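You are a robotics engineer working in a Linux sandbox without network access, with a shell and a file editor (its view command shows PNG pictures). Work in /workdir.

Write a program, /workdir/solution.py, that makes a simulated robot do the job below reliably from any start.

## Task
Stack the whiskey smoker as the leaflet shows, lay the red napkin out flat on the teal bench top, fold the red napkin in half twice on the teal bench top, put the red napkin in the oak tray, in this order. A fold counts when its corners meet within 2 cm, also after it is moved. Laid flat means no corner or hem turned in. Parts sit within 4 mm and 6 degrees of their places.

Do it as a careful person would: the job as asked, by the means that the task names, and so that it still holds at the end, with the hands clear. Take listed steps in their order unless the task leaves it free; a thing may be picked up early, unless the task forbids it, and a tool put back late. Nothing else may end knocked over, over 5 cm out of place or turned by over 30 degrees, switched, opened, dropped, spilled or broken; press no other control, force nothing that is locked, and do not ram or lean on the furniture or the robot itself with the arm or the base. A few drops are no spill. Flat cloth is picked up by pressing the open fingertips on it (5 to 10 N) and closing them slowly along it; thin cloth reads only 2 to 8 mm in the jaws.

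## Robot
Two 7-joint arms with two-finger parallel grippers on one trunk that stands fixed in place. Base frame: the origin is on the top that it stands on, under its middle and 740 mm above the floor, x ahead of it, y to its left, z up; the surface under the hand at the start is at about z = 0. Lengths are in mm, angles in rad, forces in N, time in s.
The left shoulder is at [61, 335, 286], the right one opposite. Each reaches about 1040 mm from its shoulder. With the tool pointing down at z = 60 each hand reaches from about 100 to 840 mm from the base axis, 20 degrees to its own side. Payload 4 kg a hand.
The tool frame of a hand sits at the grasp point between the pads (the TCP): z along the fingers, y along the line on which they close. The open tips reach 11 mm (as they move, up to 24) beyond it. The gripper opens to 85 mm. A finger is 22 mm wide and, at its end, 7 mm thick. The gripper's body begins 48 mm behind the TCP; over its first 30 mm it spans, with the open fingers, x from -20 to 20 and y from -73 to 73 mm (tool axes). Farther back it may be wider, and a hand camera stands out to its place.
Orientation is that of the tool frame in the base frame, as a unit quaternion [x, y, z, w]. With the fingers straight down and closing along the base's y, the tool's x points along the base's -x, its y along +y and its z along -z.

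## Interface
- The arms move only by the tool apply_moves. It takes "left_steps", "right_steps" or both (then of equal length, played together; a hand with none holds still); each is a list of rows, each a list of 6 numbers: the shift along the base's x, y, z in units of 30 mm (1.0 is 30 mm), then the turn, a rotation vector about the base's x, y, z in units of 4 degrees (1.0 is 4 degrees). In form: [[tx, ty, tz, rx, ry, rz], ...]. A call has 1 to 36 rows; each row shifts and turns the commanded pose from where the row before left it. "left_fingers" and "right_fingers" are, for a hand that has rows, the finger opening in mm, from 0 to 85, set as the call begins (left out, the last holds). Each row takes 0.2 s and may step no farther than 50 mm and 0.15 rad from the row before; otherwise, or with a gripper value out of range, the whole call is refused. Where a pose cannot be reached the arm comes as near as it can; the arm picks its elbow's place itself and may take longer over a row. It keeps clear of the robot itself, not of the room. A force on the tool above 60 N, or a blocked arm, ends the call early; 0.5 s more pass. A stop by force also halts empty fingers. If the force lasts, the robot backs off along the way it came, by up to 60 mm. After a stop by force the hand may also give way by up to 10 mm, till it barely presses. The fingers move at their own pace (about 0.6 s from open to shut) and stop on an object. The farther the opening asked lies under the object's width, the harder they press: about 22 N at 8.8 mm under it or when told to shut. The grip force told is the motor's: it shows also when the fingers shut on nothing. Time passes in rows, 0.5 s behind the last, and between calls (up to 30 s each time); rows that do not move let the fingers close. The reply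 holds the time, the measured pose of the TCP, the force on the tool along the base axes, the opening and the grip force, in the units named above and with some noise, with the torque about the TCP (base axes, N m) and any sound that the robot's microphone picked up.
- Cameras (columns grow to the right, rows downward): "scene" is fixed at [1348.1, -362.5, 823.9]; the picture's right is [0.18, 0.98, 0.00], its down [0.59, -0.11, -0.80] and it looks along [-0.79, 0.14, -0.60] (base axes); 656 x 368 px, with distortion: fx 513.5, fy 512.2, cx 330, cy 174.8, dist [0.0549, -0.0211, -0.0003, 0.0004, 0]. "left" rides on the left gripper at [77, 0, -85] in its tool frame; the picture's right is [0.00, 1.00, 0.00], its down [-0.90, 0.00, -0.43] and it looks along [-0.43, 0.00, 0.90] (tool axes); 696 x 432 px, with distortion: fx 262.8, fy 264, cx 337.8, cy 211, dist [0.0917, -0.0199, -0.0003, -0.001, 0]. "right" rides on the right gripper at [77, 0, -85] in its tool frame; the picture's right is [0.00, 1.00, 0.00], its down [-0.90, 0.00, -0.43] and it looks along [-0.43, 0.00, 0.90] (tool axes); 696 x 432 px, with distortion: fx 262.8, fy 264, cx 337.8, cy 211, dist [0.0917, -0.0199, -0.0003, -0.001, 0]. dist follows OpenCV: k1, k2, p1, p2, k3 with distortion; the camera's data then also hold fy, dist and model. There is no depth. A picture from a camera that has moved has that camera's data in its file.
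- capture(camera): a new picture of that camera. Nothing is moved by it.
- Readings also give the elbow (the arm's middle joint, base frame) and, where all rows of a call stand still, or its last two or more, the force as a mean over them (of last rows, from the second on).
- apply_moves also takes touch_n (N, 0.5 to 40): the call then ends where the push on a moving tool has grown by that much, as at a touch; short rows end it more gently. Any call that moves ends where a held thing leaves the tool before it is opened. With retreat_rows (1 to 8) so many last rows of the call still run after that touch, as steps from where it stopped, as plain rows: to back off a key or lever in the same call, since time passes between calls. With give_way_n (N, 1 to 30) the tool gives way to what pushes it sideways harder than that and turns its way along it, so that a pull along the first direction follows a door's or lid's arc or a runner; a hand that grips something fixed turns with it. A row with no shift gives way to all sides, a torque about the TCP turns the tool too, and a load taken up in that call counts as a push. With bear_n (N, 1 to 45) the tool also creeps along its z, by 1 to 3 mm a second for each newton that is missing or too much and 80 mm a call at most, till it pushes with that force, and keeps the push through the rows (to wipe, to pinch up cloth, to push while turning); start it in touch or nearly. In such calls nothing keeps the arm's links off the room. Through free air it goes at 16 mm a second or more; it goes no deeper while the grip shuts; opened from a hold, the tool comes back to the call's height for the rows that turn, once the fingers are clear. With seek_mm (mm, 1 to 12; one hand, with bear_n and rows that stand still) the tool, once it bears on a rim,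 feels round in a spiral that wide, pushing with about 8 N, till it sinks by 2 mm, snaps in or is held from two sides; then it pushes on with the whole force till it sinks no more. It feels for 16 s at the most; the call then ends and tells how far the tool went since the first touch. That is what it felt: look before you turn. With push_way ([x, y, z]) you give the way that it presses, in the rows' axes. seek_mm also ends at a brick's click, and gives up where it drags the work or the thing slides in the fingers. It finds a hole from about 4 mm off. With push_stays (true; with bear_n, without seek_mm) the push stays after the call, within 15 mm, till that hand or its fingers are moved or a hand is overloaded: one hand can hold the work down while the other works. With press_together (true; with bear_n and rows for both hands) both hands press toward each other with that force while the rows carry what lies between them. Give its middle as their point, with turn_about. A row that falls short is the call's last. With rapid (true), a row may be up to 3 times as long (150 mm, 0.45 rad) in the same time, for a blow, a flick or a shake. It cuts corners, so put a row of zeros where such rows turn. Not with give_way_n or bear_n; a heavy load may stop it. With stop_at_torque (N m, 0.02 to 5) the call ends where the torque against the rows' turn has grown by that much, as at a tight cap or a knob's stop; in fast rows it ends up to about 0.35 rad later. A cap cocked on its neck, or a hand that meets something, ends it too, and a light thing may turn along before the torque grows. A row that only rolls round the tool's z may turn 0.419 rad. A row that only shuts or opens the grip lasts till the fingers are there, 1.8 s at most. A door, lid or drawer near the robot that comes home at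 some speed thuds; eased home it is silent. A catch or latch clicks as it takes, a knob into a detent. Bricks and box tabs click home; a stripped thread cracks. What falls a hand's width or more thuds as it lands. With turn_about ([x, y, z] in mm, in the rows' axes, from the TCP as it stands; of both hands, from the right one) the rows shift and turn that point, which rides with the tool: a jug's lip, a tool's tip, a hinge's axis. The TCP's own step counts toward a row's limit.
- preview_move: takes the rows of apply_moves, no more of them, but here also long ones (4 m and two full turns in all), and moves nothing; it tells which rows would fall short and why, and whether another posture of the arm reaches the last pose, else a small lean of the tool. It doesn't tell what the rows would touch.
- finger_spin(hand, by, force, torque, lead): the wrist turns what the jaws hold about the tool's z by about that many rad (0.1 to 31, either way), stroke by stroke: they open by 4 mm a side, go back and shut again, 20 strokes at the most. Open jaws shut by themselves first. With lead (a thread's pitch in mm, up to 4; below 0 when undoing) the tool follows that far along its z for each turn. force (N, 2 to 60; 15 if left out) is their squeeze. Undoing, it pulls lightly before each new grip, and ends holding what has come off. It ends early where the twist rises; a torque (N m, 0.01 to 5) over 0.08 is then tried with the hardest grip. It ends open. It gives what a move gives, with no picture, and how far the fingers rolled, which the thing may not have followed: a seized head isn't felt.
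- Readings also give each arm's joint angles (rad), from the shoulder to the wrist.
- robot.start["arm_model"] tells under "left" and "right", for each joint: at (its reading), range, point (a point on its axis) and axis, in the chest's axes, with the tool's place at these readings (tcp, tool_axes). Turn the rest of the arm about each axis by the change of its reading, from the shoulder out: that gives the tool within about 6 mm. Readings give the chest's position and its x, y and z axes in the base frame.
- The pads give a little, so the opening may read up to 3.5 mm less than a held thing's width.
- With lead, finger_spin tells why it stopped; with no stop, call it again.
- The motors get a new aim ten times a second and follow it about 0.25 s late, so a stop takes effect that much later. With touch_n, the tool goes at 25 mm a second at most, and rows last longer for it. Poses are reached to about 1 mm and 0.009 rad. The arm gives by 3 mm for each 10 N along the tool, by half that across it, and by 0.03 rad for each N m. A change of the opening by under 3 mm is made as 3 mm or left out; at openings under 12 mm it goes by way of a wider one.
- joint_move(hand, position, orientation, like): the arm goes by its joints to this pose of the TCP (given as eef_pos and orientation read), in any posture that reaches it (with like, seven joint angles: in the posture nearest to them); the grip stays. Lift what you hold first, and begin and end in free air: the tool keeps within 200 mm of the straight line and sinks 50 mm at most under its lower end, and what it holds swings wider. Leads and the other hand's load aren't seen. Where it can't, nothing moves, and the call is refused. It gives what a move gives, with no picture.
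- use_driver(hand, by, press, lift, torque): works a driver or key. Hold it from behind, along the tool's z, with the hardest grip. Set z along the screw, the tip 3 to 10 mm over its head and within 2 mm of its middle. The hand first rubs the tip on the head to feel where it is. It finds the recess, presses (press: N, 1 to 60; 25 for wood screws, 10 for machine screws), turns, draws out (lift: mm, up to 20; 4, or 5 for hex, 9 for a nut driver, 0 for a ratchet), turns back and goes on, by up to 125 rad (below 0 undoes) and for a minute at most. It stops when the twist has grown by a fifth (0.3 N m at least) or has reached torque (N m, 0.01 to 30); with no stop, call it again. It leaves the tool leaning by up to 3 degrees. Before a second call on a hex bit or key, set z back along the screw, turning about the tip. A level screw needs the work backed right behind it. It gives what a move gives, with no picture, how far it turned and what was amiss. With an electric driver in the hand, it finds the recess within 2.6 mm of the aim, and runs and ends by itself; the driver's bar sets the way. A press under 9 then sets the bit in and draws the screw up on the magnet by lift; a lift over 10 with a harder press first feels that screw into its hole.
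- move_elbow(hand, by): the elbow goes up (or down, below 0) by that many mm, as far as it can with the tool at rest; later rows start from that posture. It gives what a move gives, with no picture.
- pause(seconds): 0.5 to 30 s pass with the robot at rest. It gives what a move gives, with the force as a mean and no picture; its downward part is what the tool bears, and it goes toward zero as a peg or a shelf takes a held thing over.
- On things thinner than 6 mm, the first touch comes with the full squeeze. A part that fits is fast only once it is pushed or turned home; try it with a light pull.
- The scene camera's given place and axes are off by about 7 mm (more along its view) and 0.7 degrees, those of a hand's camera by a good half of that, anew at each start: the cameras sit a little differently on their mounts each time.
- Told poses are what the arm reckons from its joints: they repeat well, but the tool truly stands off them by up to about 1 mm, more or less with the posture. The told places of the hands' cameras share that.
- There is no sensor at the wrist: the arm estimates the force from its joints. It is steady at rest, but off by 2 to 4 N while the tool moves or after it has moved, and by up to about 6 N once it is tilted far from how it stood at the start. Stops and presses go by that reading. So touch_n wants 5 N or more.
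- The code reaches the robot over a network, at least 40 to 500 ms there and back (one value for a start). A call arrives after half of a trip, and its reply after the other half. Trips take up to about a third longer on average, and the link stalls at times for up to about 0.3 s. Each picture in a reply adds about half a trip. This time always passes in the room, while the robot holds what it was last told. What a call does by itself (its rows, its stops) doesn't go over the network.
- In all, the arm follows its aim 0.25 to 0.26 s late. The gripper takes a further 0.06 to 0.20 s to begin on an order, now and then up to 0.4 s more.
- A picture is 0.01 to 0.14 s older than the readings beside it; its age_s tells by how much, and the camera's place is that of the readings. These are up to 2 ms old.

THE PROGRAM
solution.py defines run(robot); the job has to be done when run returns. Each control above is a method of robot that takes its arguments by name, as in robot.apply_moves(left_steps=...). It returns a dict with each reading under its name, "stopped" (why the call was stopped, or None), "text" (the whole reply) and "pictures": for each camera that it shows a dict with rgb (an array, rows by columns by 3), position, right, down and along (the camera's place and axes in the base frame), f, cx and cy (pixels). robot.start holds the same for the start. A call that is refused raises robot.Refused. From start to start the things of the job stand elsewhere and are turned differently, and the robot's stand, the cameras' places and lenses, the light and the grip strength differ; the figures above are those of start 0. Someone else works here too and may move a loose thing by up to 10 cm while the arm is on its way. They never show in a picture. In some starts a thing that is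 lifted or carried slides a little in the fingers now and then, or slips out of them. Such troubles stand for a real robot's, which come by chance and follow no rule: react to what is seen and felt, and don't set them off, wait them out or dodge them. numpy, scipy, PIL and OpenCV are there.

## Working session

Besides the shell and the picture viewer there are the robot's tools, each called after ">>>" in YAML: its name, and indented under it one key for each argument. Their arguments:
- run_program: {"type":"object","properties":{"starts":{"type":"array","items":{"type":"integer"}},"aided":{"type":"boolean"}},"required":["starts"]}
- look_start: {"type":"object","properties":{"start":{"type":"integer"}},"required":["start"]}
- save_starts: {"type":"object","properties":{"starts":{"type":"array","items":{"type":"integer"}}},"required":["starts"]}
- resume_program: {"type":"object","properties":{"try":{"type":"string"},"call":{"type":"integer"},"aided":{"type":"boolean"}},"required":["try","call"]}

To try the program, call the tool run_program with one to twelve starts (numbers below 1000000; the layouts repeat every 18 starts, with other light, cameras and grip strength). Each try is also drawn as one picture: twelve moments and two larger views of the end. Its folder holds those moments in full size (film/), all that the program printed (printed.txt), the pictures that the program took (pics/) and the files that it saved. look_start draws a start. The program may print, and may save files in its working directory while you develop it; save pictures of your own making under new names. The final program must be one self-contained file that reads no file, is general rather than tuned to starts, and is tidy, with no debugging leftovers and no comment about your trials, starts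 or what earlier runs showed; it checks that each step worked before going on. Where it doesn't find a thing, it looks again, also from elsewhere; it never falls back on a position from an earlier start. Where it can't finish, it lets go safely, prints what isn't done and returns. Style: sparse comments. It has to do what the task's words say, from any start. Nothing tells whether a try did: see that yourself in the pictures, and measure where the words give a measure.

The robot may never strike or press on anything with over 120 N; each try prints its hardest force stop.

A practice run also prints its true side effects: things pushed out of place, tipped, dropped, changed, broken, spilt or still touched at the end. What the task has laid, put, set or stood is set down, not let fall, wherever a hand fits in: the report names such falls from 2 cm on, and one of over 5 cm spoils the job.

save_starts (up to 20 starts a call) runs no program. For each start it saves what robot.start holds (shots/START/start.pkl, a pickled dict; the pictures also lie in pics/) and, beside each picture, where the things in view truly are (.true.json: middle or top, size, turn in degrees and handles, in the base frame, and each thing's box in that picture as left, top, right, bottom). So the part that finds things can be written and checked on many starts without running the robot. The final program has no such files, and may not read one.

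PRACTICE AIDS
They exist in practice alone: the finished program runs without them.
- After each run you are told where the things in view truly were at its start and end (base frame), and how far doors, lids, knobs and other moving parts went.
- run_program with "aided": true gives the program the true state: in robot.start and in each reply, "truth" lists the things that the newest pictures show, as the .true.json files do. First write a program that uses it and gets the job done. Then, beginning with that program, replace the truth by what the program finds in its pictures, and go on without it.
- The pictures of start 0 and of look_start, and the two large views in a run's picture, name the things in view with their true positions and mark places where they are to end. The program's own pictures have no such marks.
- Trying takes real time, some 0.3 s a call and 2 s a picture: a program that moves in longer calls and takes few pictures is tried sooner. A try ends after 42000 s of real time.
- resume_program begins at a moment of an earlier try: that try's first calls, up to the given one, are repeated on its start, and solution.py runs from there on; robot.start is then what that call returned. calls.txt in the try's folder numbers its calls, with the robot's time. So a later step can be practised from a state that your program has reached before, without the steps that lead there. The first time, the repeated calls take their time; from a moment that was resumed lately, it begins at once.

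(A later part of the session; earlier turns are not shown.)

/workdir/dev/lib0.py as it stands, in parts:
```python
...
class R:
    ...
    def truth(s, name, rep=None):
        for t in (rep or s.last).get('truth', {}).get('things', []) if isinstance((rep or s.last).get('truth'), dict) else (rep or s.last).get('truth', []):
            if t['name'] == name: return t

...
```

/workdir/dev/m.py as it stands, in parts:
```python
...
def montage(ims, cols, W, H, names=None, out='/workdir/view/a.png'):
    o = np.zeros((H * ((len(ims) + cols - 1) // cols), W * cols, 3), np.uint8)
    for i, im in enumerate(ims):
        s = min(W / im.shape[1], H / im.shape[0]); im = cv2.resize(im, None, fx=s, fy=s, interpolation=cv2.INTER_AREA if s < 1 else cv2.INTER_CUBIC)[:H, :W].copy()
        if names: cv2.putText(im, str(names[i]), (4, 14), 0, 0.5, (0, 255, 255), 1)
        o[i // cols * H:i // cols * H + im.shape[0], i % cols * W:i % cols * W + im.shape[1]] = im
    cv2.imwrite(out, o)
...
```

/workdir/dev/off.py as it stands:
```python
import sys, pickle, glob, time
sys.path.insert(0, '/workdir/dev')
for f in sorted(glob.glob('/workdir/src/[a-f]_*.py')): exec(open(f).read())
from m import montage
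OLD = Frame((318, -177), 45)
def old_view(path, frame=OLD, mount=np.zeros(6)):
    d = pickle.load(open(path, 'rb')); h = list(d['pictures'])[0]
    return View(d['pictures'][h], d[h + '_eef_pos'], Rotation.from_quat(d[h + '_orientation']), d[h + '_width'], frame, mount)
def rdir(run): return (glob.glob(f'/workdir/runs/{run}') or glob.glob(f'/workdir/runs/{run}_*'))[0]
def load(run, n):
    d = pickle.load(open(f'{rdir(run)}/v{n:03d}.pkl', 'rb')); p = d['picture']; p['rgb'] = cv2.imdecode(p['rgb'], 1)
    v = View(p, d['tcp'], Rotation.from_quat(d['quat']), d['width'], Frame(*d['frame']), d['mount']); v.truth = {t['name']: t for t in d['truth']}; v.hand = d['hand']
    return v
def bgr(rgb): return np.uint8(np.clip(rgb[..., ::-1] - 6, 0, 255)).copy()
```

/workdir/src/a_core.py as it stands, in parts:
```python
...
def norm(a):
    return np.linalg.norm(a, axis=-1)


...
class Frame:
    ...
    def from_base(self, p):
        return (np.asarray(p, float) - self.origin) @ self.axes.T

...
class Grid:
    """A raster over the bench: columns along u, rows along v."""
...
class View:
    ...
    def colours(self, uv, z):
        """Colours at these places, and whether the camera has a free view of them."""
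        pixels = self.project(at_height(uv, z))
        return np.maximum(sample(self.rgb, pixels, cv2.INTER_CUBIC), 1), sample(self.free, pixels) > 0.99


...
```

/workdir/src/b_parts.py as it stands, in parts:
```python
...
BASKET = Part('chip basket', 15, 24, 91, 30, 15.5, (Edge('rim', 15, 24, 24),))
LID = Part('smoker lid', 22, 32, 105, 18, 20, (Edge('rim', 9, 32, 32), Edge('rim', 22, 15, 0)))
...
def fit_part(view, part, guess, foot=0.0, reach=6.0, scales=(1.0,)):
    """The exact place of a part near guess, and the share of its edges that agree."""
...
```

>>> run_program:
  starts: [1,10,17,4]
  aided: true

```text
start 1: the program ran to its end; ended at 194 s after 112 calls; force stops 0; side effects: none; picture: runs/022_start1/film.png
truly, at the start (base frame, mm): slate coaster middle [656.0, -227.0, 9.0], turned 155.0 degrees; tasting glass middle [729.0, -394.0, 33.0], turned 121.0 degrees; smoker chimney middle [650.0, -440.0, 18.0], turned 133.0 degrees; chip basket middle [570.0, -326.0, 12.0], turned 152.0 degrees; smoker lid middle [516.0, -246.0, 16.0], turned 134.0 degrees; red napkin middle [398.0, -69.0, 21.0], its own corners [[453.0, -134.0, 1.0], [340.0, -124.0, 1.0], [337.0, 47.0, 1.0], [497.0, -27.0, 1.0]], 31% lying open; teal bench top top [318.0, -177.0, 0.0], turned 135.0 degrees; tray top [173.0, 152.0, 6.0], turned 135.0 degrees; leaflet middle [406.0, -484.0, 133.0], turned 150.0 degrees; oak tray middle [173.0, 152.0, 13.0], turned 135.0 degrees
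truly, at the end (base frame, mm): slate coaster middle [679.0, -258.0, 9.0], turned 156.0 degrees; tasting glass middle [678.0, -259.0, 44.0], turned 135.0 degrees; smoker chimney middle [678.0, -259.0, 87.0], turned 149.0 degrees; chip basket middle [679.0, -259.0, 103.0], turned -154.0 degrees; smoker lid middle [680.0, -259.0, 121.0], turned 131.0 degrees; red napkin middle [398.0, -69.0, 21.0], its own corners [[453.0, -134.0, 1.0], [340.0, -124.0, 1.0], [337.0, 47.0, 1.0], [497.0, -27.0, 1.0]], 31% lying open; teal bench top top [318.0, -177.0, 0.0], turned 135.0 degrees; tray top [173.0, 152.0, 6.0], turned 135.0 degrees; oak tray middle [173.0, 152.0, 13.0], turned 135.0 degrees; leaflet middle [406.0, -484.0, 133.0], turned 150.0 degrees
stacked

start 10: the program ran to its end; ended at 151 s after 103 calls; force stops 0; side effects: none; picture: runs/022_start10/film.png
truly, at the start (base frame, mm): slate coaster middle [613.0, -176.0, 9.0], turned 108.0 degrees; tasting glass middle [786.0, -241.0, 33.0], turned 147.0 degrees; smoker chimney middle [659.0, -411.0, 18.0], turned 167.0 degrees; chip basket middle [532.0, -369.0, 12.0], turned 110.0 degrees; smoker lid middle [495.0, -277.0, 16.0], turned 148.0 degrees; red napkin middle [398.0, -69.0, 21.0], its own corners [[453.0, -134.0, 1.0], [340.0, -124.0, 1.0], [337.0, 47.0, 1.0], [497.0, -27.0, 1.0]], 31% lying open; teal bench top top [318.0, -177.0, 0.0], turned 135.0 degrees; tray top [173.0, 152.0, 6.0], turned 135.0 degrees; leaflet middle [440.0, -507.0, 133.0], turned 127.0 degrees
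truly, at the end (base frame, mm): slate coaster middle [676.0, -254.0, 9.0], turned 117.0 degrees; tasting glass middle [676.0, -254.0, 44.0], turned 152.0 degrees; smoker chimney middle [676.0, -253.0, 87.0], turned 178.0 degrees; chip basket middle [676.0, -254.0, 103.0], turned 122.0 degrees; smoker lid middle [676.0, -254.0, 121.0], turned 147.0 degrees; red napkin middle [398.0, -69.0, 21.0], its own corners [[453.0, -134.0, 1.0], [340.0, -124.0, 1.0], [337.0, 47.0, 1.0], [497.0, -27.0, 1.0]], 31% lying open; teal bench top top [318.0, -177.0, 0.0], turned 135.0 degrees; tray top [173.0, 152.0, 6.0], turned 135.0 degrees; leaflet middle [440.0, -507.0, 133.0], turned 127.0 degrees; oak tray middle [173.0, 152.0, 13.0], turned 135.0 degrees
stacked

start 17: the program ran to its end; ended at 162 s after 103 calls; force stops 0; side effects: none; picture: runs/022_start17/film.png
truly, at the start (base frame, mm): slate coaster middle [623.0, -128.0, 9.0], turned 158.0 degrees; tasting glass middle [736.0, -229.0, 33.0], turned 124.0 degrees; smoker chimney middle [683.0, -404.0, 18.0], turned 156.0 degrees; chip basket middle [641.0, -323.0, 12.0], turned 97.0 degrees; smoker lid middle [551.0, -269.0, 16.0], turned 104.0 degrees; red napkin middle [398.0, -69.0, 21.0], its own corners [[453.0, -134.0, 1.0], [340.0, -124.0, 1.0], [337.0, 47.0, 1.0], [497.0, -27.0, 1.0]], 31% lying open; teal bench top top [318.0, -177.0, 0.0], turned 135.0 degrees; tray top [173.0, 152.0, 6.0], turned 135.0 degrees; leaflet middle [413.0, -463.0, 133.0], turned 128.0 degrees; oak tray middle [173.0, 152.0, 13.0], turned 135.0 degrees
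truly, at the end (base frame, mm): slate coaster middle [705.0, -237.0, 9.0], turned 173.0 degrees; tasting glass middle [705.0, -237.0, 44.0], turned 133.0 degrees; smoker chimney middle [704.0, -237.0, 87.0], turned 175.0 degrees; chip basket middle [705.0, -237.0, 103.0], turned 104.0 degrees; smoker lid middle [705.0, -237.0, 121.0], turned 105.0 degrees; red napkin middle [398.0, -69.0, 21.0], its own corners [[453.0, -134.0, 1.0], [340.0, -124.0, 1.0], [337.0, 47.0, 1.0], [497.0, -27.0, 1.0]], 31% lying open; teal bench top top [318.0, -177.0, 0.0], turned 135.0 degrees; tray top [173.0, 152.0, 6.0], turned 135.0 degrees; oak tray middle [173.0, 152.0, 13.0], turned 135.0 degrees; leaflet middle [413.0, -463.0, 133.0], turned 128.0 degrees
stacked

start 4: the program ran to its end; ended at 157 s after 122 calls; force stops 0; side effects: none; picture: runs/022_start4/film.png
truly, at the start (base frame, mm): slate coaster middle [608.0, -103.0, 9.0], turned 152.0 degrees; tasting glass middle [677.0, -320.0, 33.0], turned 103.0 degrees; smoker chimney middle [632.0, -406.0, 18.0], turned 133.0 degrees; chip basket middle [544.0, -330.0, 12.0], turned 156.0 degrees; smoker lid middle [520.0, -261.0, 16.0], turned 128.0 degrees; red napkin middle [398.0, -69.0, 21.0], its own corners [[453.0, -134.0, 1.0], [340.0, -124.0, 1.0], [337.0, 47.0, 1.0], [497.0, -27.0, 1.0]], 31% lying open; teal bench top top [318.0, -177.0, 0.0], turned 135.0 degrees; tray top [173.0, 152.0, 6.0], turned 135.0 degrees; leaflet middle [463.0, -500.0, 133.0], turned 138.0 degrees
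truly, at the end (base frame, mm): slate coaster middle [723.0, -217.0, 9.0], turned 156.0 degrees; tasting glass middle [724.0, -218.0, 44.0], turned 124.0 degrees; smoker chimney middle [724.0, -218.0, 87.0], turned 151.0 degrees; chip basket middle [723.0, -218.0, 103.0], turned -179.0 degrees; smoker lid middle [722.0, -218.0, 121.0], turned 121.0 degrees; red napkin middle [398.0, -69.0, 21.0], its own corners [[453.0, -134.0, 1.0], [340.0, -124.0, 1.0], [337.0, 47.0, 1.0], [497.0, -27.0, 1.0]], 31% lying open; teal bench top top [318.0, -177.0, 0.0], turned 135.0 degrees; tray top [173.0, 152.0, 6.0], turned 135.0 degrees; oak tray middle [173.0, 152.0, 13.0], turned 135.0 degrees; leaflet middle [463.0, -500.0, 133.0], turned 138.0 degrees
stacked
^^^^^^^^^^^^^^^^^^^^^^^^
  File "solution.py", line 416, in move
    raise Failed('a pose is out of reach')
<run_path>.Failed: a pose is out of reach
```

```bash
cd /workdir; grep -h -E "origin|mount" runs/022_start*/log.txt; cut -c1-150 runs/022_start4/log.txt | sed -n 18,140p
```

```text
mount [-6.4, 1.6, 7.6, 0.0, -0.2, -0.5] err 0.15
mount [3.2, -1.5, -1.1, -0.3, -0.2, -0.4] err 0.28
origin [13.5, 166.7, 0.0] 45.45 tray [[198.0, -157.5], [443.0, -157.5], [443.0, 87.5], [198.0, 87.5]]
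mount [-2.7, -0.2, 2.1, -0.1, -0.1, -0.0] err 0.02
mount [-3.2, -1.6, 2.6, -0.2, 0.0, -0.0] err 0.15
origin [15.6, 167.2, 0.0] 45.02 tray [[198.0, 86.5], [198.0, -158.5], [443.0, -158.5], [443.0, 86.5]]
mount [2.5, 2.0, 0.8, 0.3, -0.1, 0.1] err 0.07
mount [-3.4, -0.2, 6.0, -0.4, 0.3, 0.1] err 0.1
origin [14.8, 166.6, 0.0] 45.19 tray [[198.0, -157.5], [443.0, -157.5], [443.0, 87.5], [198.0, 87.5]]
mount [-5.7, 2.8, 0.1, -0.1, -0.3, -0.0] err 0.03
mount [1.0, -6.3, -2.6, -0.2, -0.3, -0.1] err 0.24
origin [15.0, 167.0, 0.0] 45.43 tray [[198.0, 86.5], [198.0, -158.5], [443.0, -158.5], [443.0, 86.5]]
 #17 t28 l(-10.2 489.9 221.3 h71 p0) w85.1 g0 Fz-1  
  look left v007 calibrate
 #19 t32 l(-33.4 522.1 279.2 h141 p20) w85.1 g0 Fz-2  
  look left v008 calibrate
 #21 t34 l(-47.5 537.7 130.3 h142 p15) w85.1 g0 Fz-0  
  look left v009 calibrate
 #23 t36 l(-9.0 491.6 199.8 h201 p-0) w85.1 g0 Fz-1  
  look left v010 calibrate
mount [1.0, -6.3, -2.6, -0.2, -0.3, -0.1] err 0.24
 #25 t42 l(111.5 269.3 399.4 h45 p5) w85.1 g0 Fz-0  
  look left v011 settle_frame
origin [15.0, 167.0, 0.0] 45.43 tray [[198.0, 86.5], [198.0, -158.5], [443.0, -158.5], [443.0, 86.5]]
> add tasting glass
> measure_top 0.0
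 #27 t45 r(-168.5 88.4 92.6 h157 p-0) w85.1 g0 Fz0  
  look right v012 measure_top
< measure_top [-168.2, 88.6]
> pick tasting glass
 #29 t47 r(-372.1 -18.3 130.7 h136 p0) w79.9 g0 Fz-0  
  look right v013 pick
 #31 t48 r(-368.6 -17.7 98.2 h136 p0) w79.9 g0 Fz-1  
 #32 t51 r(-370.5 -17.9 49.3 h136 p-0) w79.9 g0 Fz1 {'touch_n': 9} 
 #33 t52 r(-369.4 -18.0 49.4 h136 p0) w80.3 g0 Fz0  
 #34 t54 r(-369.6 -18.1 49.6 h136 p0) w57.7 g45 Fz1  
< pick 
 #35 t56 r(-167.3 88.3 99.4 h158 p0) w57.7 g44 Fz-1  
> set_down tasting glass [-168.1, 88.5, 60.6, 157.6, 0.1] 7
 #36 t57 r(-168.6 88.1 73.9 h158 p0) w57.7 g45 Fz-2  
 #37 t58 r(-168.4 89.3 73.2 h158 p0) w57.7 g46 Fz-1  
 #38 t59 r(-167.8 87.9 74.3 h158 p0) w57.7 g44 Fz-2  
 #39 t60 r(-168.3 88.9 73.4 h158 p-0) w57.7 g45 Fz-1  
 #40 t62 r(-168.2 88.6 60.8 h158 p0) w57.7 g45 Fz1 {'touch_n': 7} stopped in row 5 (right hand): the force on the tool changed by as much as was asked
> make_room
 #41 t66 r(-331.6 89.4 61.2 h158 p-0) w57.7 g45 Fz0  
 #42 t67 r(-331.8 89.2 61.2 h158 p0) w57.7 g45 Fz0  
 #43 t68 r(-334.0 88.6 61.2 h158 p-0) w80.7 g0 Fz0  
> measure_top 0
 #44 t70 r(-331.3 89.2 151.8 h144 p0) w80.7 g0 Fz0  
  look right v014 measure_top
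< measure_top [-330.7, 88.3]
> add smoker chimney
> measure_top 0.0
 #46 t71 r(-330.3 89.0 151.5 h144 p0) w80.7 g0 Fz0  
  look right v015 measure_top
< measure_top [-330.8, 88.1]
> pick smoker chimney
 #48 t74 r(-402.0 -120.4 101.7 h127 p-0) w64.8 g0 Fz-1  
  look right v016 pick
 #50 t74 r(-397.3 -110.0 68.4 h126 p-0) w64.8 g0 Fz-1  
 #51 t76 r(-396.8 -111.0 39.5 h127 p0) w64.8 g0 Fz0 {'touch_n': 9} 
 #52 t77 r(-397.4 -111.0 41.1 h126 p0) w64.8 g0 Fz-0  
 #53 t78 r(-396.6 -110.9 40.1 h126 p-0) w64.8 g0 Fz1  
 #54 t79 r(-397.6 -110.5 41.5 h127 p0) w64.8 g0 Fz0  
 #55 t80 r(-396.3 -110.7 39.9 h126 p0) w64.8 g0 Fz-1  
 #56 t82 r(-396.7 -110.6 40.2 h126 p-0) w41.4 g44 Fz0  
< pick 
 #57 t84 r(-330.5 88.4 131.3 h144 p-0) w41.4 g44 Fz-1  
> set_down smoker chimney [-330.6, 87.9, 109.2, 144.6, -0.2] 8
 #58 t85 r(-330.9 86.6 123.1 h145 p-0) w41.4 g45 Fz-1  
 #59 t86 r(-330.1 89.0 122.9 h144 p-0) w41.4 g45 Fz-2  
 #60 t87 r(-330.3 87.5 123.0 h144 p-0) w41.4 g45 Fz-1  
 #61 t88 r(-330.8 87.5 123.0 h145 p-0) w41.4 g45 Fz-1  
 #62 t90 r(-331.1 87.8 108.9 h145 p-0) w41.4 g45 Fz-0 {'touch_n': 7} stopped in row 5 (right hand): the force on the tool changed by as much as was as
 #63 t92 r(-331.1 87.8 108.8 h145 p-0) w64.0 g0 Fz-0  
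> measure_top 0
 #64 t93 r(-329.4 89.0 180.0 h145 p-0) w64.0 g0 Fz-1  
  look right v017 measure_top
< measure_top [-331.2, 88.2]
> add chip basket
> measure_top 0.0
 #66 t94 r(-330.8 89.1 179.7 h145 p-0) w64.0 g0 Fz-1  
  look right v018 measure_top
< measure_top [-331.3, 88.2]
> pick chip basket
 #68 t97 r(-283.3 -120.6 89.9 h120 p0) w52.2 g0 Fz-0  
  look right v019 pick
 #70 t98 r(-281.8 -117.5 55.3 h120 p0) w52.2 g0 Fz0  
 #71 t99 r(-281.9 -117.6 39.7 h120 p-0) w52.2 g0 Fz1 {'touch_n': 9} 
 #72 t100 r(-281.8 -117.8 39.5 h120 p-0) w52.2 g0 Fz0  
 #73 t102 r(-281.4 -117.5 39.8 h120 p-0) w29.6 g45 Fz2  
< pick 
 #74 t104 r(-331.6 88.6 158.8 h145 p0) w29.6 g44 Fz1  
> set_down chip basket [-331.2, 88.1, 130.8, 144.6, -0.0] 14
 #75 t105 r(-330.9 87.8 151.0 h145 p0) w29.6 g45 Fz-1  
 #76 t106 r(-331.1 88.7 150.5 h145 p-0) w29.6 g44 Fz-1  
 #77 t107 r(-331.5 87.5 150.9 h144 p0) w29.6 g45 Fz-0  
 #78 t108 r(-331.4 88.4 150.4 h145 p-0) w29.6 g45 Fz-0  
 #79 t110 r(-331.2 88.1 131.1 h145 p0) w29.6 g45 Fz6 {'touch_n': 7} 
 #80 t112 r(-331.2 88.0 131.0 h145 p-0) w52.2 g0 Fz1  
> measure_top 0
 #81 t113 r(-329.5 88.4 186.4 h145 p0) w52.2 g0 Fz-1  
 #82 t114 r(-330.0 89.0 189.7 h145 p-0) w52.2 g0 Fz0  
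  look right v020 measure_top
< measure_top [-331.2, 86.0]
> add smoker lid
> measure_top 0.0
 #84 t116 r(-330.2 89.0 190.4 h145 p0) w52.2 g0 Fz-1  
  look right v021 measure_top
< measure_top [-329.2, 87.1]
> pick smoker lid
 #86 t118 r(-217.5 -86.5 96.6 h144 p0) w40.0 g0 Fz1  
  look right v022 pick
 #88 t119 r(-217.5 -85.4 63.7 h144 p-0) w40.0 g0 Fz1  
 #89 t120 r(-216.4 -85.1 44.7 h144 p0) w40.0 g0 Fz1 {'touch_n': 9} 
 #90 t122 r(-216.6 -85.1 45.2 h144 p0) w40.0 g0 Fz1  
 #91 t122 r(-217.7 -86.2 44.0 h143 p0) w40.0 g0 Fz2  
 #92 t124 r(-216.7 -85.3 45.2 h144 p0) w40.0 g0 Fz1  
 #93 t124 r(-216.6 -85.4 43.6 h144 p0) w40.0 g0 Fz1  
 #94 t126 r(-216.5 -85.7 43.9 h144 p0) w6.3 g0 Fz1  
 #95 t128 r(-216.5 -85.7 43.9 h144 p0) w40.3 g0 Fz1  
 #96 t129 r(-216.8 -85.1 97.7 h144 p0) w40.3 g0 Fz0  
  look right v023 pick
> search smoker lid
 #98 t131 r(-216.8 -85.8 300.2 h144 p8) w85.1 g0 Fz-1  
  look right v024 search
 #100 t134 r(-217.1 -22.6 96.6 h148 p-0) w39.6 g0 Fz1  
  look right v025 pick
 #102 t135 r(-216.6 -24.5 63.9 h148 p0) w39.6 g0 Fz0  
 #103 t136 r(-217.2 -24.8 44.9 h148 p-0) w39.6 g0 Fz-0 {'touch_n': 9} 
 #104 t137 r(-217.6 -24.5 45.0 h148 p0) w39.6 g0 Fz1  
 #105 t138 r(-217.8 -24.5 44.5 h148 p-0) w39.6 g0 Fz-1  
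 #106 t139 r(-216.2 -24.4 44.0 h148 p0) w39.6 g0 Fz1  
 #107 t140 r(-217.7 -24.8 44.6 h148 p0) w39.6 g0 Fz-1  
```

```bash
cd /workdir; cat > /tmp/t.py <<'E'
from off import *
v=load('022_start4',20)
print(v.truth['teal bench top']); print(v.truth.get('oak tray'))
ims=[];names=[]
for run in ('022_start4','022_start1'):
  for n in range(14,30):
    try: v=load(run,n)
    except Exception: continue
    if 'chip basket' in v.truth and v.truth['chip basket']['middle'][2]>90:
        c=v.frame.from_base(v.truth['chip basket']['middle'])[:2]
        if norm(c-v.frame.from_base(v.tcp)[:2])>20: continue
        top=LID if v.truth.get('smoker lid',{'middle':[0,0,0]})['middle'][2]>100 else BASKET
        r=fit_part(v,top,c,top.seat,reach=5); print(run,n,top.name,r[0]-c,r[1])
        g=Grid(c-45,c+45,0.25); im=bgr(v.colours(g.uv,top.seat+top.height)[0])
        p=(r[0]-g.low)/g.step; cv2.circle(im,tuple(np.int32(p)),int(top.edges[0].radius/g.step),(0,255,0),1)
        ims.append(im);names.append(f'{run[-2:]} {n}')
v=load('022_start4',11)
g=Grid((-100,100),(500,450),1.0); v.frame=OLD; im=bgr(v.colours(g.uv,0)[0]); cv2.line(im,(0,240),(600,240),(0,0,255),1); ims.append(im);names.append('edge')
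montage(ims,4,360,360,names)
E
cd dev; python3 /tmp/t.py 2>&1 | tail -20 || true; cp /tmp/t.py t5.py; python3 t5.py
```

```text
Traceback (most recent call last):
  File "/tmp/t.py", line 1, in <module>
    from off import *
ModuleNotFoundError: No module named 'off'
{'name': 'teal bench top', 'top': [318.0, -177.0, 0.0], 'size': [1180.0, 680.0], 'yaw': 135.0}
{'name': 'oak tray', 'centre': [173.0, 152.0, 13.0], 'size': [245.0, 245.0, 25.0], 'yaw': 135.0, 'tilt': 0, 'foot_top_z': [0.0, 25.0]}Traceback (most recent call last):
  File "/workdir/dev/t5.py", line 9, in <module>
    if 'chip basket' in v.truth and v.truth['chip basket']['middle'][2]>90:
                                    ~~~~~~~~~~~~~~~~~~~~~~^^^^^^^^^^
KeyError: 'middle'
```

View /workdir/view/a.png

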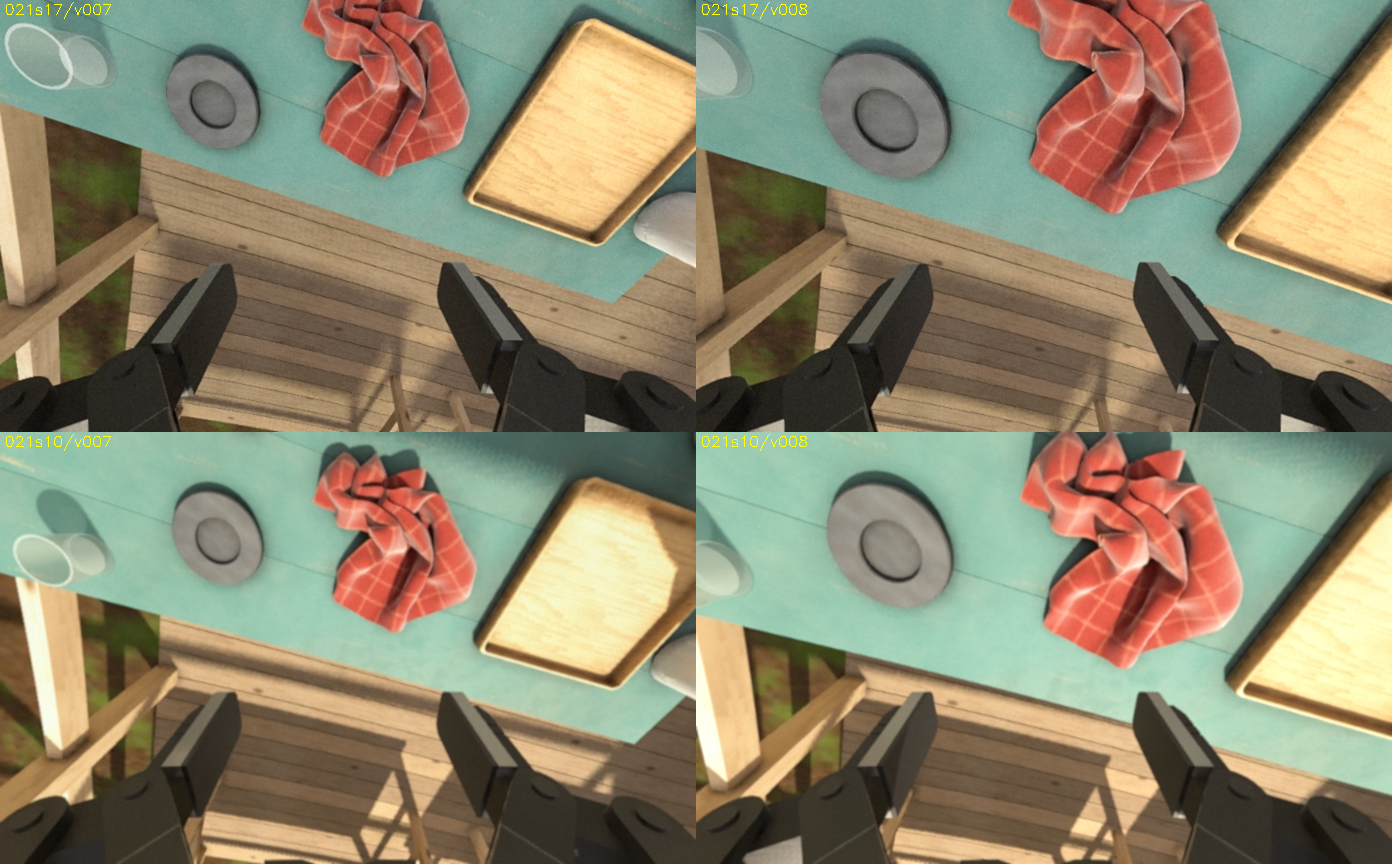

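```bash
cd /workdir/dev; sed -i "s/'middle'/'centre'/g; s/montage(ims,4,360,360/montage(ims,5,280,280/" t5.py; python3 t5.py
```

```text
{'name': 'teal bench top', 'top': [318.0, -177.0, 0.0], 'size': [1180.0, 680.0], 'yaw': 135.0}
{'name': 'oak tray', 'centre': [173.0, 152.0, 13.0], 'size': [245.0, 245.0, 25.0], 'yaw': 135.0, 'tilt': 0, 'foot_top_z': [0.0, 25.0]}
022_start4 20 chip basket [ 1.95316255 -1.16147755] 0.6805555555555556
022_start4 21 chip basket [ 0.27440417 -0.10726447] 0.8888888888888888
022_start4 26 smoker lid [ 1.0212911  -0.91470407] 0.8541666666666666
022_start1 23 chip basket [-0.74319854  0.24876615] 0.6944444444444444
022_start1 24 chip basket [-0.88447914  0.23880272] 0.6527777777777778
022_start1 26 smoker lid [-0.79855006  0.44697444] 0.9236111111111112
```

View /workdir/view/a.png

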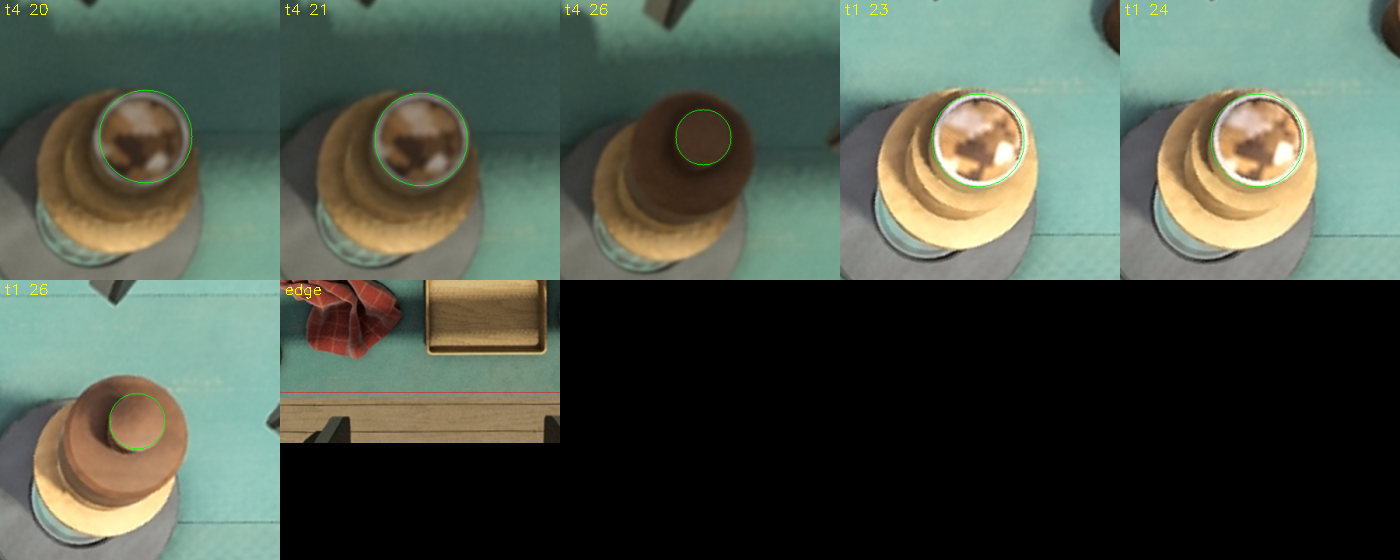

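```bash
cd /workdir; cut -c1-170 runs/022_start1/log.txt | awk 'NR<=24 || /^[<>]/ || /stopped|look/' | cut -c1-130 | head -90; grep -c . runs/022_start1/calls.txt; head -5 runs/022_start1/calls.txt | cut -c1-200
```

```text
 #1 t1 l(35.7 458.2 380.1 h0 p-0) w85.2 g0 Fz0 r(-292.0 354.9 379.9 h360 p0) w85.2 g0 Fz-2  
 #2 t5 l(80.2 299.7 400.5 h45 p0) w85.2 g0 Fz0  
 #3 t20 r(-289.7 589.6 399.4 h45 p0) w85.2 g0 Fz-1  
 #4 t21 r(-290.1 590.8 399.9 h45 p-0) w85.2 g0 Fz0  
  look right v001 survey
 #6 t23 r(-300.4 519.7 380.7 h45 p12) w85.2 g0 Fz0  
  look right v002 survey
 #8 t26 r(-233.6 652.9 230.2 h79 p0) w85.2 g0 Fz-0  
  look right v003 calibrate
 #10 t28 r(-233.3 651.2 130.9 h79 p-0) w85.2 g0 Fz-1  
  look right v004 calibrate
 #12 t33 r(-235.2 652.6 129.0 h179 p0) w85.2 g0 Fz-0  
  look right v005 calibrate
 #14 t37 r(-233.9 651.6 129.5 h269 p-0) w85.2 g0 Fz0  
  look right v006 calibrate
mount [-6.4, 1.6, 7.6, 0.0, -0.2, -0.5] err 0.15
 #16 t43 r(-394.1 634.5 340.3 h173 p-0) w85.2 g0 Fz0  
 #17 t46 l(-92.3 513.8 220.2 h66 p-0) w85.2 g0 Fz0  
  look left v007 calibrate
 #19 t49 l(-116.8 541.8 280.0 h137 p20) w85.2 g0 Fz-2  
  look left v008 calibrate
 #21 t51 l(-132.6 557.2 130.0 h137 p15) w85.2 g0 Fz-0  
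  look left v009 calibrate
 #23 t54 l(-91.3 512.3 200.8 h196 p0) w85.2 g0 Fz1  
  look left v010 calibrate
  look left v011 settle_frame
> add tasting glass
> measure_top 7.26
  look right v012 measure_top
< measure_top [-288.4, 35.1]
> pick tasting glass
  look right v013 pick
< pick 
> set_down tasting glass [-288.5, 35.2, 61.7, 144.2, 7.2] 7
 #40 t86 r(-288.7 35.2 61.7 h144 p7) w58.0 g29 Fz1 {'touch_n': 7} stopped in row 5 (right hand): the force on the tool changed by 
> make_room
> measure_top 0
  look right v014 measure_top
< measure_top [-326.6, 27.5]
> add smoker chimney
> measure_top 0.0
  look right v015 measure_top
< measure_top [-326.2, 27.5]
> pick smoker chimney
  look right v016 pick
< pick 
> set_down smoker chimney [-326.3, 27.5, 109.3, 141.0, 0.2] 8
> measure_top 0
  look right v017 measure_top
< measure_top [-326.7, 27.8]
> add chip basket
> measure_top 0.0
  look right v018 measure_top
< measure_top [-326.5, 27.6]
> pick chip basket
  look right v019 pick
  look right v020 pick
> search chip basket
  look right v021 search
  look right v022 pick
< pick 
> set_down chip basket [-326.8, 27.9, 131.0, 141.0, 0.0] 14
 #91 t162 r(-327.2 28.4 131.0 h141 p-0) w30.0 g29 Fz0 {'touch_n': 7} stopped in row 7 (right hand): the force on the tool changed 
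> measure_top 0
  look right v023 measure_top
< measure_top [-327.7, 28.3]
> add smoker lid
> measure_top 0.0
  look right v024 measure_top
< measure_top [-327.3, 28.0]
> pick smoker lid
  look right v025 pick
< pick 
> set_down smoker lid [-327.4, 28.1, 149.9, 140.9, 0.1] 10
 #108 t188 r(-327.8 28.3 150.0 h141 p0) w17.6 g29 Fz1 {'touch_n': 7} stopped in row 6 (right hand): the force on the tool changed 
> measure_top 0
  look right v026 measure_top
< measure_top [-327.8, 28.6]
112
1 1.4 s apply_moves
2 5.2 s joint_move
3 19.7 s joint_move
4 20.9 s apply_moves
5 21.2 s capture
```

```bash
cd /workdir/dev; sed -n 1,149p lib0.py | grep -v '^$' | sed -n 30,149p; for f in e8 e9 e10 e11 e12 e14; do echo "## $f"; cat $f.py; done
```

```text
                d = np.array(p, float) - cur[h][0]; w = (q * cur[h][1].inv()).as_rotvec()
                seg[h] = (d, w); cur[h] = (np.array(p, float), q)
                n = max(n, int(np.ceil(max(np.linalg.norm(d) / speed, np.linalg.norm(w) / turn))))
            for h, (d, w) in seg.items():
                rows[h] += [list(map(float, np.r_[d / n / 30, np.degrees(w) / n / 4]))] * n
        for h in rows: rows[h] += [[0.0] * 6] * hold
        N = len(next(iter(rows.values())))
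        for a in range(0, N, 36):
            args = {h + '_steps': rows[h][a:a + 36] for h in rows}
            if fingers and a == 0:
                for h, w in fingers.items(): args[h + '_fingers'] = float(w)
            s.call('apply_moves', **args, **kw)
            if s.last['stopped']: break
        return s.last
    def show(s, tag=''):
        l = s.last
        print(tag, 't', l['time'], 'dt %.1f' % s.dt, 'stop', l['stopped'], list(l.get('pictures', {})))
        for h in ('left', 'right'):
            print('   ', h[0], UV(l[h + '_eef_pos']).tolist(), 'F', l[h + '_ft_force'], 'w', l[h + '_width'], 'g', l[h + '_gripper_force'], 'q7', l[h + '_joint angles'][6])
    def snap(s, cam, name):
        r = dict(s.last); r.update(s.r.capture(camera=cam))
        pickle.dump(r, open(f'{name}.pkl', 'wb'))
        return r
    def truth(s, name, rep=None):
        for t in (rep or s.last).get('truth', {}).get('things', []) if isinstance((rep or s.last).get('truth'), dict) else (rep or s.last).get('truth', []):
            if t['name'] == name: return t
def cam_pose(target, dist, yaw, down_deg):
    """Tool pose whose camera looks at target from dist; down_deg 90 is straight down."""
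    q = orient(yaw, down_deg - 64.6)
    along = q.apply([-0.43, 0, 0.903])
    cam = np.array(target, float) - along * dist
    return cam - q.apply([77, 0, -85]), q
def tip(w):
    return 11 + np.sqrt(57.15 ** 2 - (w / 2 - 5.3) ** 2) - 43.4
def B(u, v, z=0):
    c = np.sqrt(0.5)
    return np.array([318 - c * u + c * v, -177 + c * u + c * v, z])
def UV(p):
    c = np.sqrt(0.5); x = p[0] - 318; y = p[1] + 177
    return np.round([-c * x + c * y, c * x + c * y] + list(p[2:]))
def nap(r, rep):
    t = r.truth('red napkin', rep)
    if t is None: print('no napkin'); return None
    c = np.array(t['own_corners'])
    print('   napkin', [UV(p).tolist() for p in c], 'sides', np.round(np.linalg.norm(c - np.roll(c, 1, 0), axis=1)), 'open', t.get('lies_open'), 'top', t['top_z'], {k: v for k, v in t.items() if k not in ('own_corners', 'lies_open', 'top_z', 'corners', 'name', 'centre')})
    return c
def still(r, hands, n, fingers=None, **kw):
    a = {h + '_steps': [[0.0] * 6] * n for h in hands}
    if fingers is not None: a.update({h + '_fingers': float(fingers) for h in hands})
    return r.call('apply_moves', **a, **kw)
def pinch(r, h, xy, yaw, w=45, n=7, tag=''):
    xy = np.array([xy[0], xy[1], 0.0])
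    r.go(**{h: [(xy + [0, 0, 110], orient(yaw)), (xy + [0, 0, tip(w) + 3], orient(yaw))]}, fingers={h: w}, turn=0.145); r.show('down')
    still(r, [h], 3, bear_n=n); r.show('press')
    if tag: r.snap(h, tag + '1')
    still(r, [h], 1, fingers=8, bear_n=n); r.show('shut')
    still(r, [h], 1, fingers=0); r.show('shut again')
    if tag: r.snap(h, tag + '2')
def cam_at(pos, target, roll=0):
    """Tool pose with the camera at pos, looking at target."""
    d = np.array(target, float) - pos
    q = orient(np.degrees(np.arctan2(d[1], d[0])), np.degrees(np.arctan2(-d[2], np.hypot(d[0], d[1]))) - 64.6)
    return pos - q.apply([77, 0, -85]), q
def goto(r, **kw):
    """go, then correct what a press or a short row left over."""
    r.go(**kw)
    for _ in range(3):
        tg = {h: (kw[h][-1] if isinstance(kw[h], list) else kw[h]) for h in ('left', 'right') if h in kw}
        if r.last['stopped'] or all(np.linalg.norm(r.pose(h)[0] - t[0]) < 2.5 for h, t in tg.items()): break
        r.go(speed=kw.get('speed', 40), **tg)
    return r.last
def brief(r, h, tag):
    l = r.last
    print(tag, 't', l['time'], 'dt %.0f' % r.dt, UV(l[h + '_eef_pos']).tolist(), 'Fz', l[h + '_ft_force'][2], 'w', l[h + '_width'], 'g', l[h + '_gripper_force'], l['stopped'] or '')
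def pinch2(r, tg, n=8, tag=''):
    """tg: hand -> (xy, yaw, w)"""
    hs = list(tg)
    P = {h: np.array([tg[h][0][0], tg[h][0][1], 0.0]) for h in hs}
    goto(r, **{h: [(P[h] + [0, 0, 100], orient(tg[h][1])), (P[h] + [0, 0, tip(tg[h][2]) + 3], orient(tg[h][1]))] for h in hs}, fingers={h: tg[h][2] for h in hs}, turn=0.145)
    for h in hs: brief(r, h, 'down')
    still(r, hs, 2, bear_n=n)
    for h in hs:
        brief(r, h, 'press')
        if tag: r.snap(h, tag + h[0] + '1')
    still(r, hs, 2, fingers=0, bear_n=n)
    for h in hs:
        brief(r, h, 'shut')
        if tag: r.snap(h, tag + h[0] + '2')
def project(pic, P):
    d = np.asarray(P, float) - pic['position']
    z = d @ pic['along']; x = d @ pic['right'] / z; y = d @ pic['down'] / z
    k1, k2, p1, p2, k3 = pic['dist']; r2 = x * x + y * y
    s = 1 + r2 * (k1 + r2 * (k2 + r2 * k3))
    return np.stack([pic['f'] * (x * s + 2 * p1 * x * y + p2 * (r2 + 2 * x * x)) + pic['cx'], pic['fy'] * (y * s + p1 * (r2 + 2 * y * y) + 2 * p2 * x * y) + pic['cy']], -1)
def ortho(rep, name, u0=-200, u1=300, v0=-150, v1=380, s=1.0):
    pic = list(rep['pictures'].values())[0]
    u, v = np.meshgrid(np.arange(u0, u1, 1 / s), np.arange(v0, v1, 1 / s)); c = np.sqrt(0.5)
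    m = project(pic, np.stack([318 - c * u + c * v, -177 + c * u + c * v, 0 * u + 1], -1)).astype(np.float32)
    im = cv2.remap(np.ascontiguousarray(pic['rgb'][:, :, ::-1]), m[..., 0], m[..., 1], cv2.INTER_CUBIC)
    for t in rep.get('truth', []):
        if t['name'] == 'red napkin':
            for p in t['own_corners']:
                a = UV(p); cv2.circle(im, (int((a[0] - u0) * s), int((a[1] - v0) * s)), 3, (255, 255, 0), 1)
    cv2.imwrite(name + '_o.png', im)
## e8
def run(robot):
    r = R(robot); h = 'left'
    goto(r, left=[(B(60, 300, 440), None), (B(100, 420, 400), orient(45)), (B(100, 420, 150), None)], right=[(B(-200, 100, 300), orient(135))], speed=45); brief(r, h, 'out')
    goto(r, left=[(B(100, 330, 80), None), (B(100, -100, 80), None)], speed=35); brief(r, h, 'laid')
    goto(r, right=[cam_pose(B(40, 200), 330, 135, 80)]); brief(r, 'right', 'look')
    rep = r.snap('right', 'k0'); nap(r, rep); ortho(rep, 'k0')
## e9
def run(robot):
    r = R(robot)
    w = 45; d = np.array([0.985, -0.17]); c = np.array([-50, 88]) + d * (30 - w / 2)
    goto(r, right=[(B(*c, 200), orient(55))], fingers=dict(right=w))
    pinch2(r, dict(right=(B(*c), 55, w)), tag='p')
    goto(r, right=[(B(*c, 150), None), (B(-100, 150, 370), orient(90))], left=[(B(100, -80, 200), None), (B(140, 150, 370), orient(0))], speed=35); r.show('up')
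    nap(r, r.snap('right', 'h1'))
    r.go(right=[(B(-160, 150, 370), None)], left=[(B(200, 150, 370), None)], speed=5, touch_n=5); r.show('taut')
    nap(r, r.snap('scene', 's2'))
## e10
def run(robot):
    r = R(robot)
    ur, ul = -110, 155
    path = [(400, 380), (400, 150), (330, 70), (10, 50), (-10, 30)]
    goto(r, right=[(B(ur, v, z), None) for v, z in path], left=[(B(ul, v, z), None) for v, z in path], speed=40); r.show('laid')
    nap(r, r.snap('right', 'r0')); r.snap('left', 'l0')
    still(r, ['left', 'right'], 2, fingers=45)
    r.snap('right', 'r1'); r.snap('left', 'l1')
    goto(r, right=[(B(ur - 10, -20, 120), None), (B(-250, 0, 400), None)], left=[(B(ul + 10, -20, 120), None), cam_pose(B(30, 190), 420, 45, 80)], fingers=dict(left=85)); r.show('away')
    rep = r.snap('left', 'top'); nap(r, rep); ortho(rep, 'top')
## e11
def run(robot):
    r = R(robot); h = 'right'
    c = np.array(r.truth('slate coaster', robot.start)['centre']); c[2] = 0
    p, q = r.pose(h)
    goto(r, right=[(p + [0, 0, 60], None), (c + [0, 0, 300], orient(45)), (c + [0, 0, 60], orient(45))], left=[(B(200, 200, 350), None)], fingers={h: 30}); brief(r, h, 'above')
    r.go(right=(c + [0, 0, 20], None), speed=5, touch_n=6); brief(r, h, 'touch')
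    p = r.pose(h)[0]; r.snap(h, 'c0')
    r.go(right=(p + [0, 0, 2], None), fingers={h: 38}); brief(r, h, 'up')
    u, v, z = UV(r.pose(h)[0])
    r.go(right=(B(u - 60, v, z), None), speed=10); r.show('slide')
    r.go(right=(B(u - 120, v, z), None), speed=10); r.show('slide')
    r.snap(h, 'c1')
    r.go(right=(B(u - 119, v, 200), None)); r.snap('scene', 's')
## e12
def run(robot):
    r = R(robot)
    w = 40; k = 30 - w / 2
    a = B(-115 + k, -38 + 10); b = B(-105 + k, 302 - 10)
    goto(r, right=[(B(-200, 0, 400), orient(150)), (a + [0, 0, 300], orient(225))], left=[(B(0, 290, 300), orient(45)), (b + [0, 0, 200], orient(45))], fingers=dict(left=w, right=w), turn=0.145)
    pinch2(r, dict(right=(a, 225, w), left=(b, 45, w)), tag='p')
    ur, ul = -135, 183
    goto(r, right=[(B(-50, -15, 200), None), (B(-40, 30, 380), None), (B(-90, 120, 380), orient(270)), (B(ur, 280, 380), orient(315))], left=[(B(-40, 285, 200), None), (B(10, 325, 380), None), (B(130, 330, 380), orient(90)), (B(ul, 280, 380), orient(135))], speed=40, turn=0.145); r.show('up')
    nap(r, r.snap('scene', 's2'))
    path = [(400, 380), (400, 150), (330, 70), (10, 55), (-15, 42)]
    goto(r, right=[(B(ur, v, z), None) for v, z in path], left=[(B(ul, v, z), None) for v, z in path], speed=40); r.show('laid')
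    nap(r, r.snap('right', 'r0'))
    still(r, ['left', 'right'], 2, fingers=35)
    goto(r, right=[(B(ur, -25, 120), None), (B(-250, 50, 400), orient(225))], left=[(B(ul, -25, 120), None), cam_pose(B(20, 190), 420, 45, 80)], fingers=dict(left=85), turn=0.145); r.show('away')
    rep = r.snap('left', 'top'); nap(r, rep); ortho(rep, 'top')
## e14
def run(robot):
    r = R(robot)
    N = ['slate coaster', 'tasting glass', 'smoker chimney', 'chip basket', 'smoker lid']
    def up(h):
        p, q = r.pose(h); return (np.r_[p[:2], max(p[2], 380)], None)
    goto(r, right=[up('right'), (B(-270, 110, 400), orient(45))], left=[up('left'), (B(150, 110, 400), orient(45))], speed=48, turn=0.148); r.show()
    reps = [robot.start, r.snap('right', 'ovr0'), r.snap('left', 'ovl0')]
    goto(r, right=(B(-270, 110, 400), orient(45, 22)), left=(B(150, 150, 400), orient(45, -10)), speed=48, turn=0.148); r.show()
    reps += [r.snap('right', 'ovr1'), r.snap('left', 'ovl1')]
    T = {}
    for rep in reps:
        for t in rep['truth']: T[t['name']] = t
    pickle.dump(T, open('T.pkl', 'wb'))
    T = {n: np.array(T[n]['centre']) * [1, 1, 0] for n in N}
    C = T['slate coaster']
    for i, (yaw, z) in enumerate(((45, 240), (45, 120), (135, 120), (225, 120))):
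        goto(r, right=(C + [0, 0, z], orient(yaw)), speed=48, turn=0.148); r.show(); r.snap('right', 'cal%d' % i)
    for n, z in zip(N[1:], (125, 110, 110, 110)):
        goto(r, right=(T[n] + [0, 0, z], orient(225)), speed=48, turn=0.148); r.show(); r.snap('right', 'hov_' + n.split()[1])
```

```bash
cd /workdir; grep -l taut runs/0[01]*/printed.txt; grep -h -A4 taut runs/0[01]*/printed.txt | cut -c1-220; cat runs/017_start0/printed.txt | cut -c1-200 | head -5; cat runs/016_start4/printed.txt | cut -c1-200 | head -5;  for r in 014_start0 015_start0; do grep napkin runs/$r/printed.txt | cut -c1-250; done
```

```text
runs/011_start0/printed.txt
runs/014_start0/printed.txt
taut t 24.6 dt 17.4 stop stopped in row 5 (left hand): the force on the tool changed by as much as was asked; the commanded pose now lies on the row's line, as far along as the tool got []
    l [161.0, 250.0, 340.0] F [3.0, -2.4, -0.2] w 2.1 g 21.6 q7 3.002
    r [-49.0, 250.0, 341.0] F [-1.5, 1.4, 0.2] w 2.1 g 7.1 q7 -1.323
   napkin [[-25.0, 274.0, 90.0], [143.0, 212.0, 51.0], [220.0, 257.0, 314.0], [-47.0, 272.0, 277.0]] sides [188. 183. 278. 270.] open 0.12 top 347.0 {}
laid t 30.2 dt 66.9 stop None []
--
taut t 48.2 dt 21.6 stop stopped in row 5 (right hand): the force on the tool changed by as much as was asked; the commanded pose now lies on the row's line, as far along as the tool got []
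    l [153.0, 149.0, 370.0] F [2.0, -1.3, -0.4] w 2.1 g 21.7 q7 2.14
    r [-112.0, 150.0, 369.0] F [0.3, 1.7, -0.4] w 1.8 g 21.5 q7 -1.843
   napkin [[-112.0, 150.0, 344.0], [-117.0, 206.0, 45.0], [190.0, 192.0, 117.0], [145.0, 124.0, 342.0]] sides [258. 304. 316. 239.] open 0.2 top 365.0 {}
down t 67.1 dt 6 [-105.0, -29.0, 26.0] Fz 0.9 w 39.9 g 0.0 
down t 67.1 dt 6 [-95.0, 292.0, 26.0] Fz -0.4 w 40.2 g 0.0 
press t 68.1 dt 7 [-105.0, -29.0, 23.0] Fz 8.6 w 40.2 g 0.6 
press t 68.1 dt 7 [-96.0, 292.0, 24.0] Fz 5.3 w 40.9 g 1.0 
shut t 69.8 dt 14 [-105.0, -27.0, 25.0] Fz 8.2 w 1.8 g 22.1 
above t 5.0 dt 9 [-153.0, 258.0, 60.0] Fz -0.2 w 30.0 g 0.1 
touch t 7.0 dt 5 [-152.0, 257.0, 35.0] Fz 2.3 w 30.0 g 0.0 stopped in row 7 (right hand): the force on the tool changed by as much as was asked; the commanded pose now lies on the row's line, as far a
up t 8.5 dt 4 [-152.0, 257.0, 37.0] Fz 0.2 w 37.7 g 0.0 
slide t 10.5 dt 5.3 stop None []
    l [200.0, 200.0, 350.0] F [2.7, -2.4, -1.7] w 85.1 g 0.0 q7 2.389
   napkin [[-100.0, 151.0, 345.0], [-110.0, 216.0, 47.0], [179.0, 211.0, 119.0], [139.0, 122.0, 351.0]] sides [240. 305. 298. 252.] open 0.21 top 365.0 {}
   napkin [[-112.0, 150.0, 344.0], [-117.0, 206.0, 45.0], [190.0, 192.0, 117.0], [145.0, 124.0, 342.0]] sides [258. 304. 316. 239.] open 0.2 top 365.0 {}
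   napkin [[-110.0, -11.0, 5.0], [-107.0, 303.0, 1.0], [173.0, 228.0, 13.0], [146.0, -35.0, 2.0]] sides [257. 314. 290. 265.] open 0.76 top 42.0 {}
   napkin [[-111.0, -25.0, 9.0], [-105.0, 302.0, 1.0], [172.0, 231.0, 15.0], [134.0, -40.0, 1.0]] sides [245. 327. 286. 275.] open 0.78 top 42.0 {}
```

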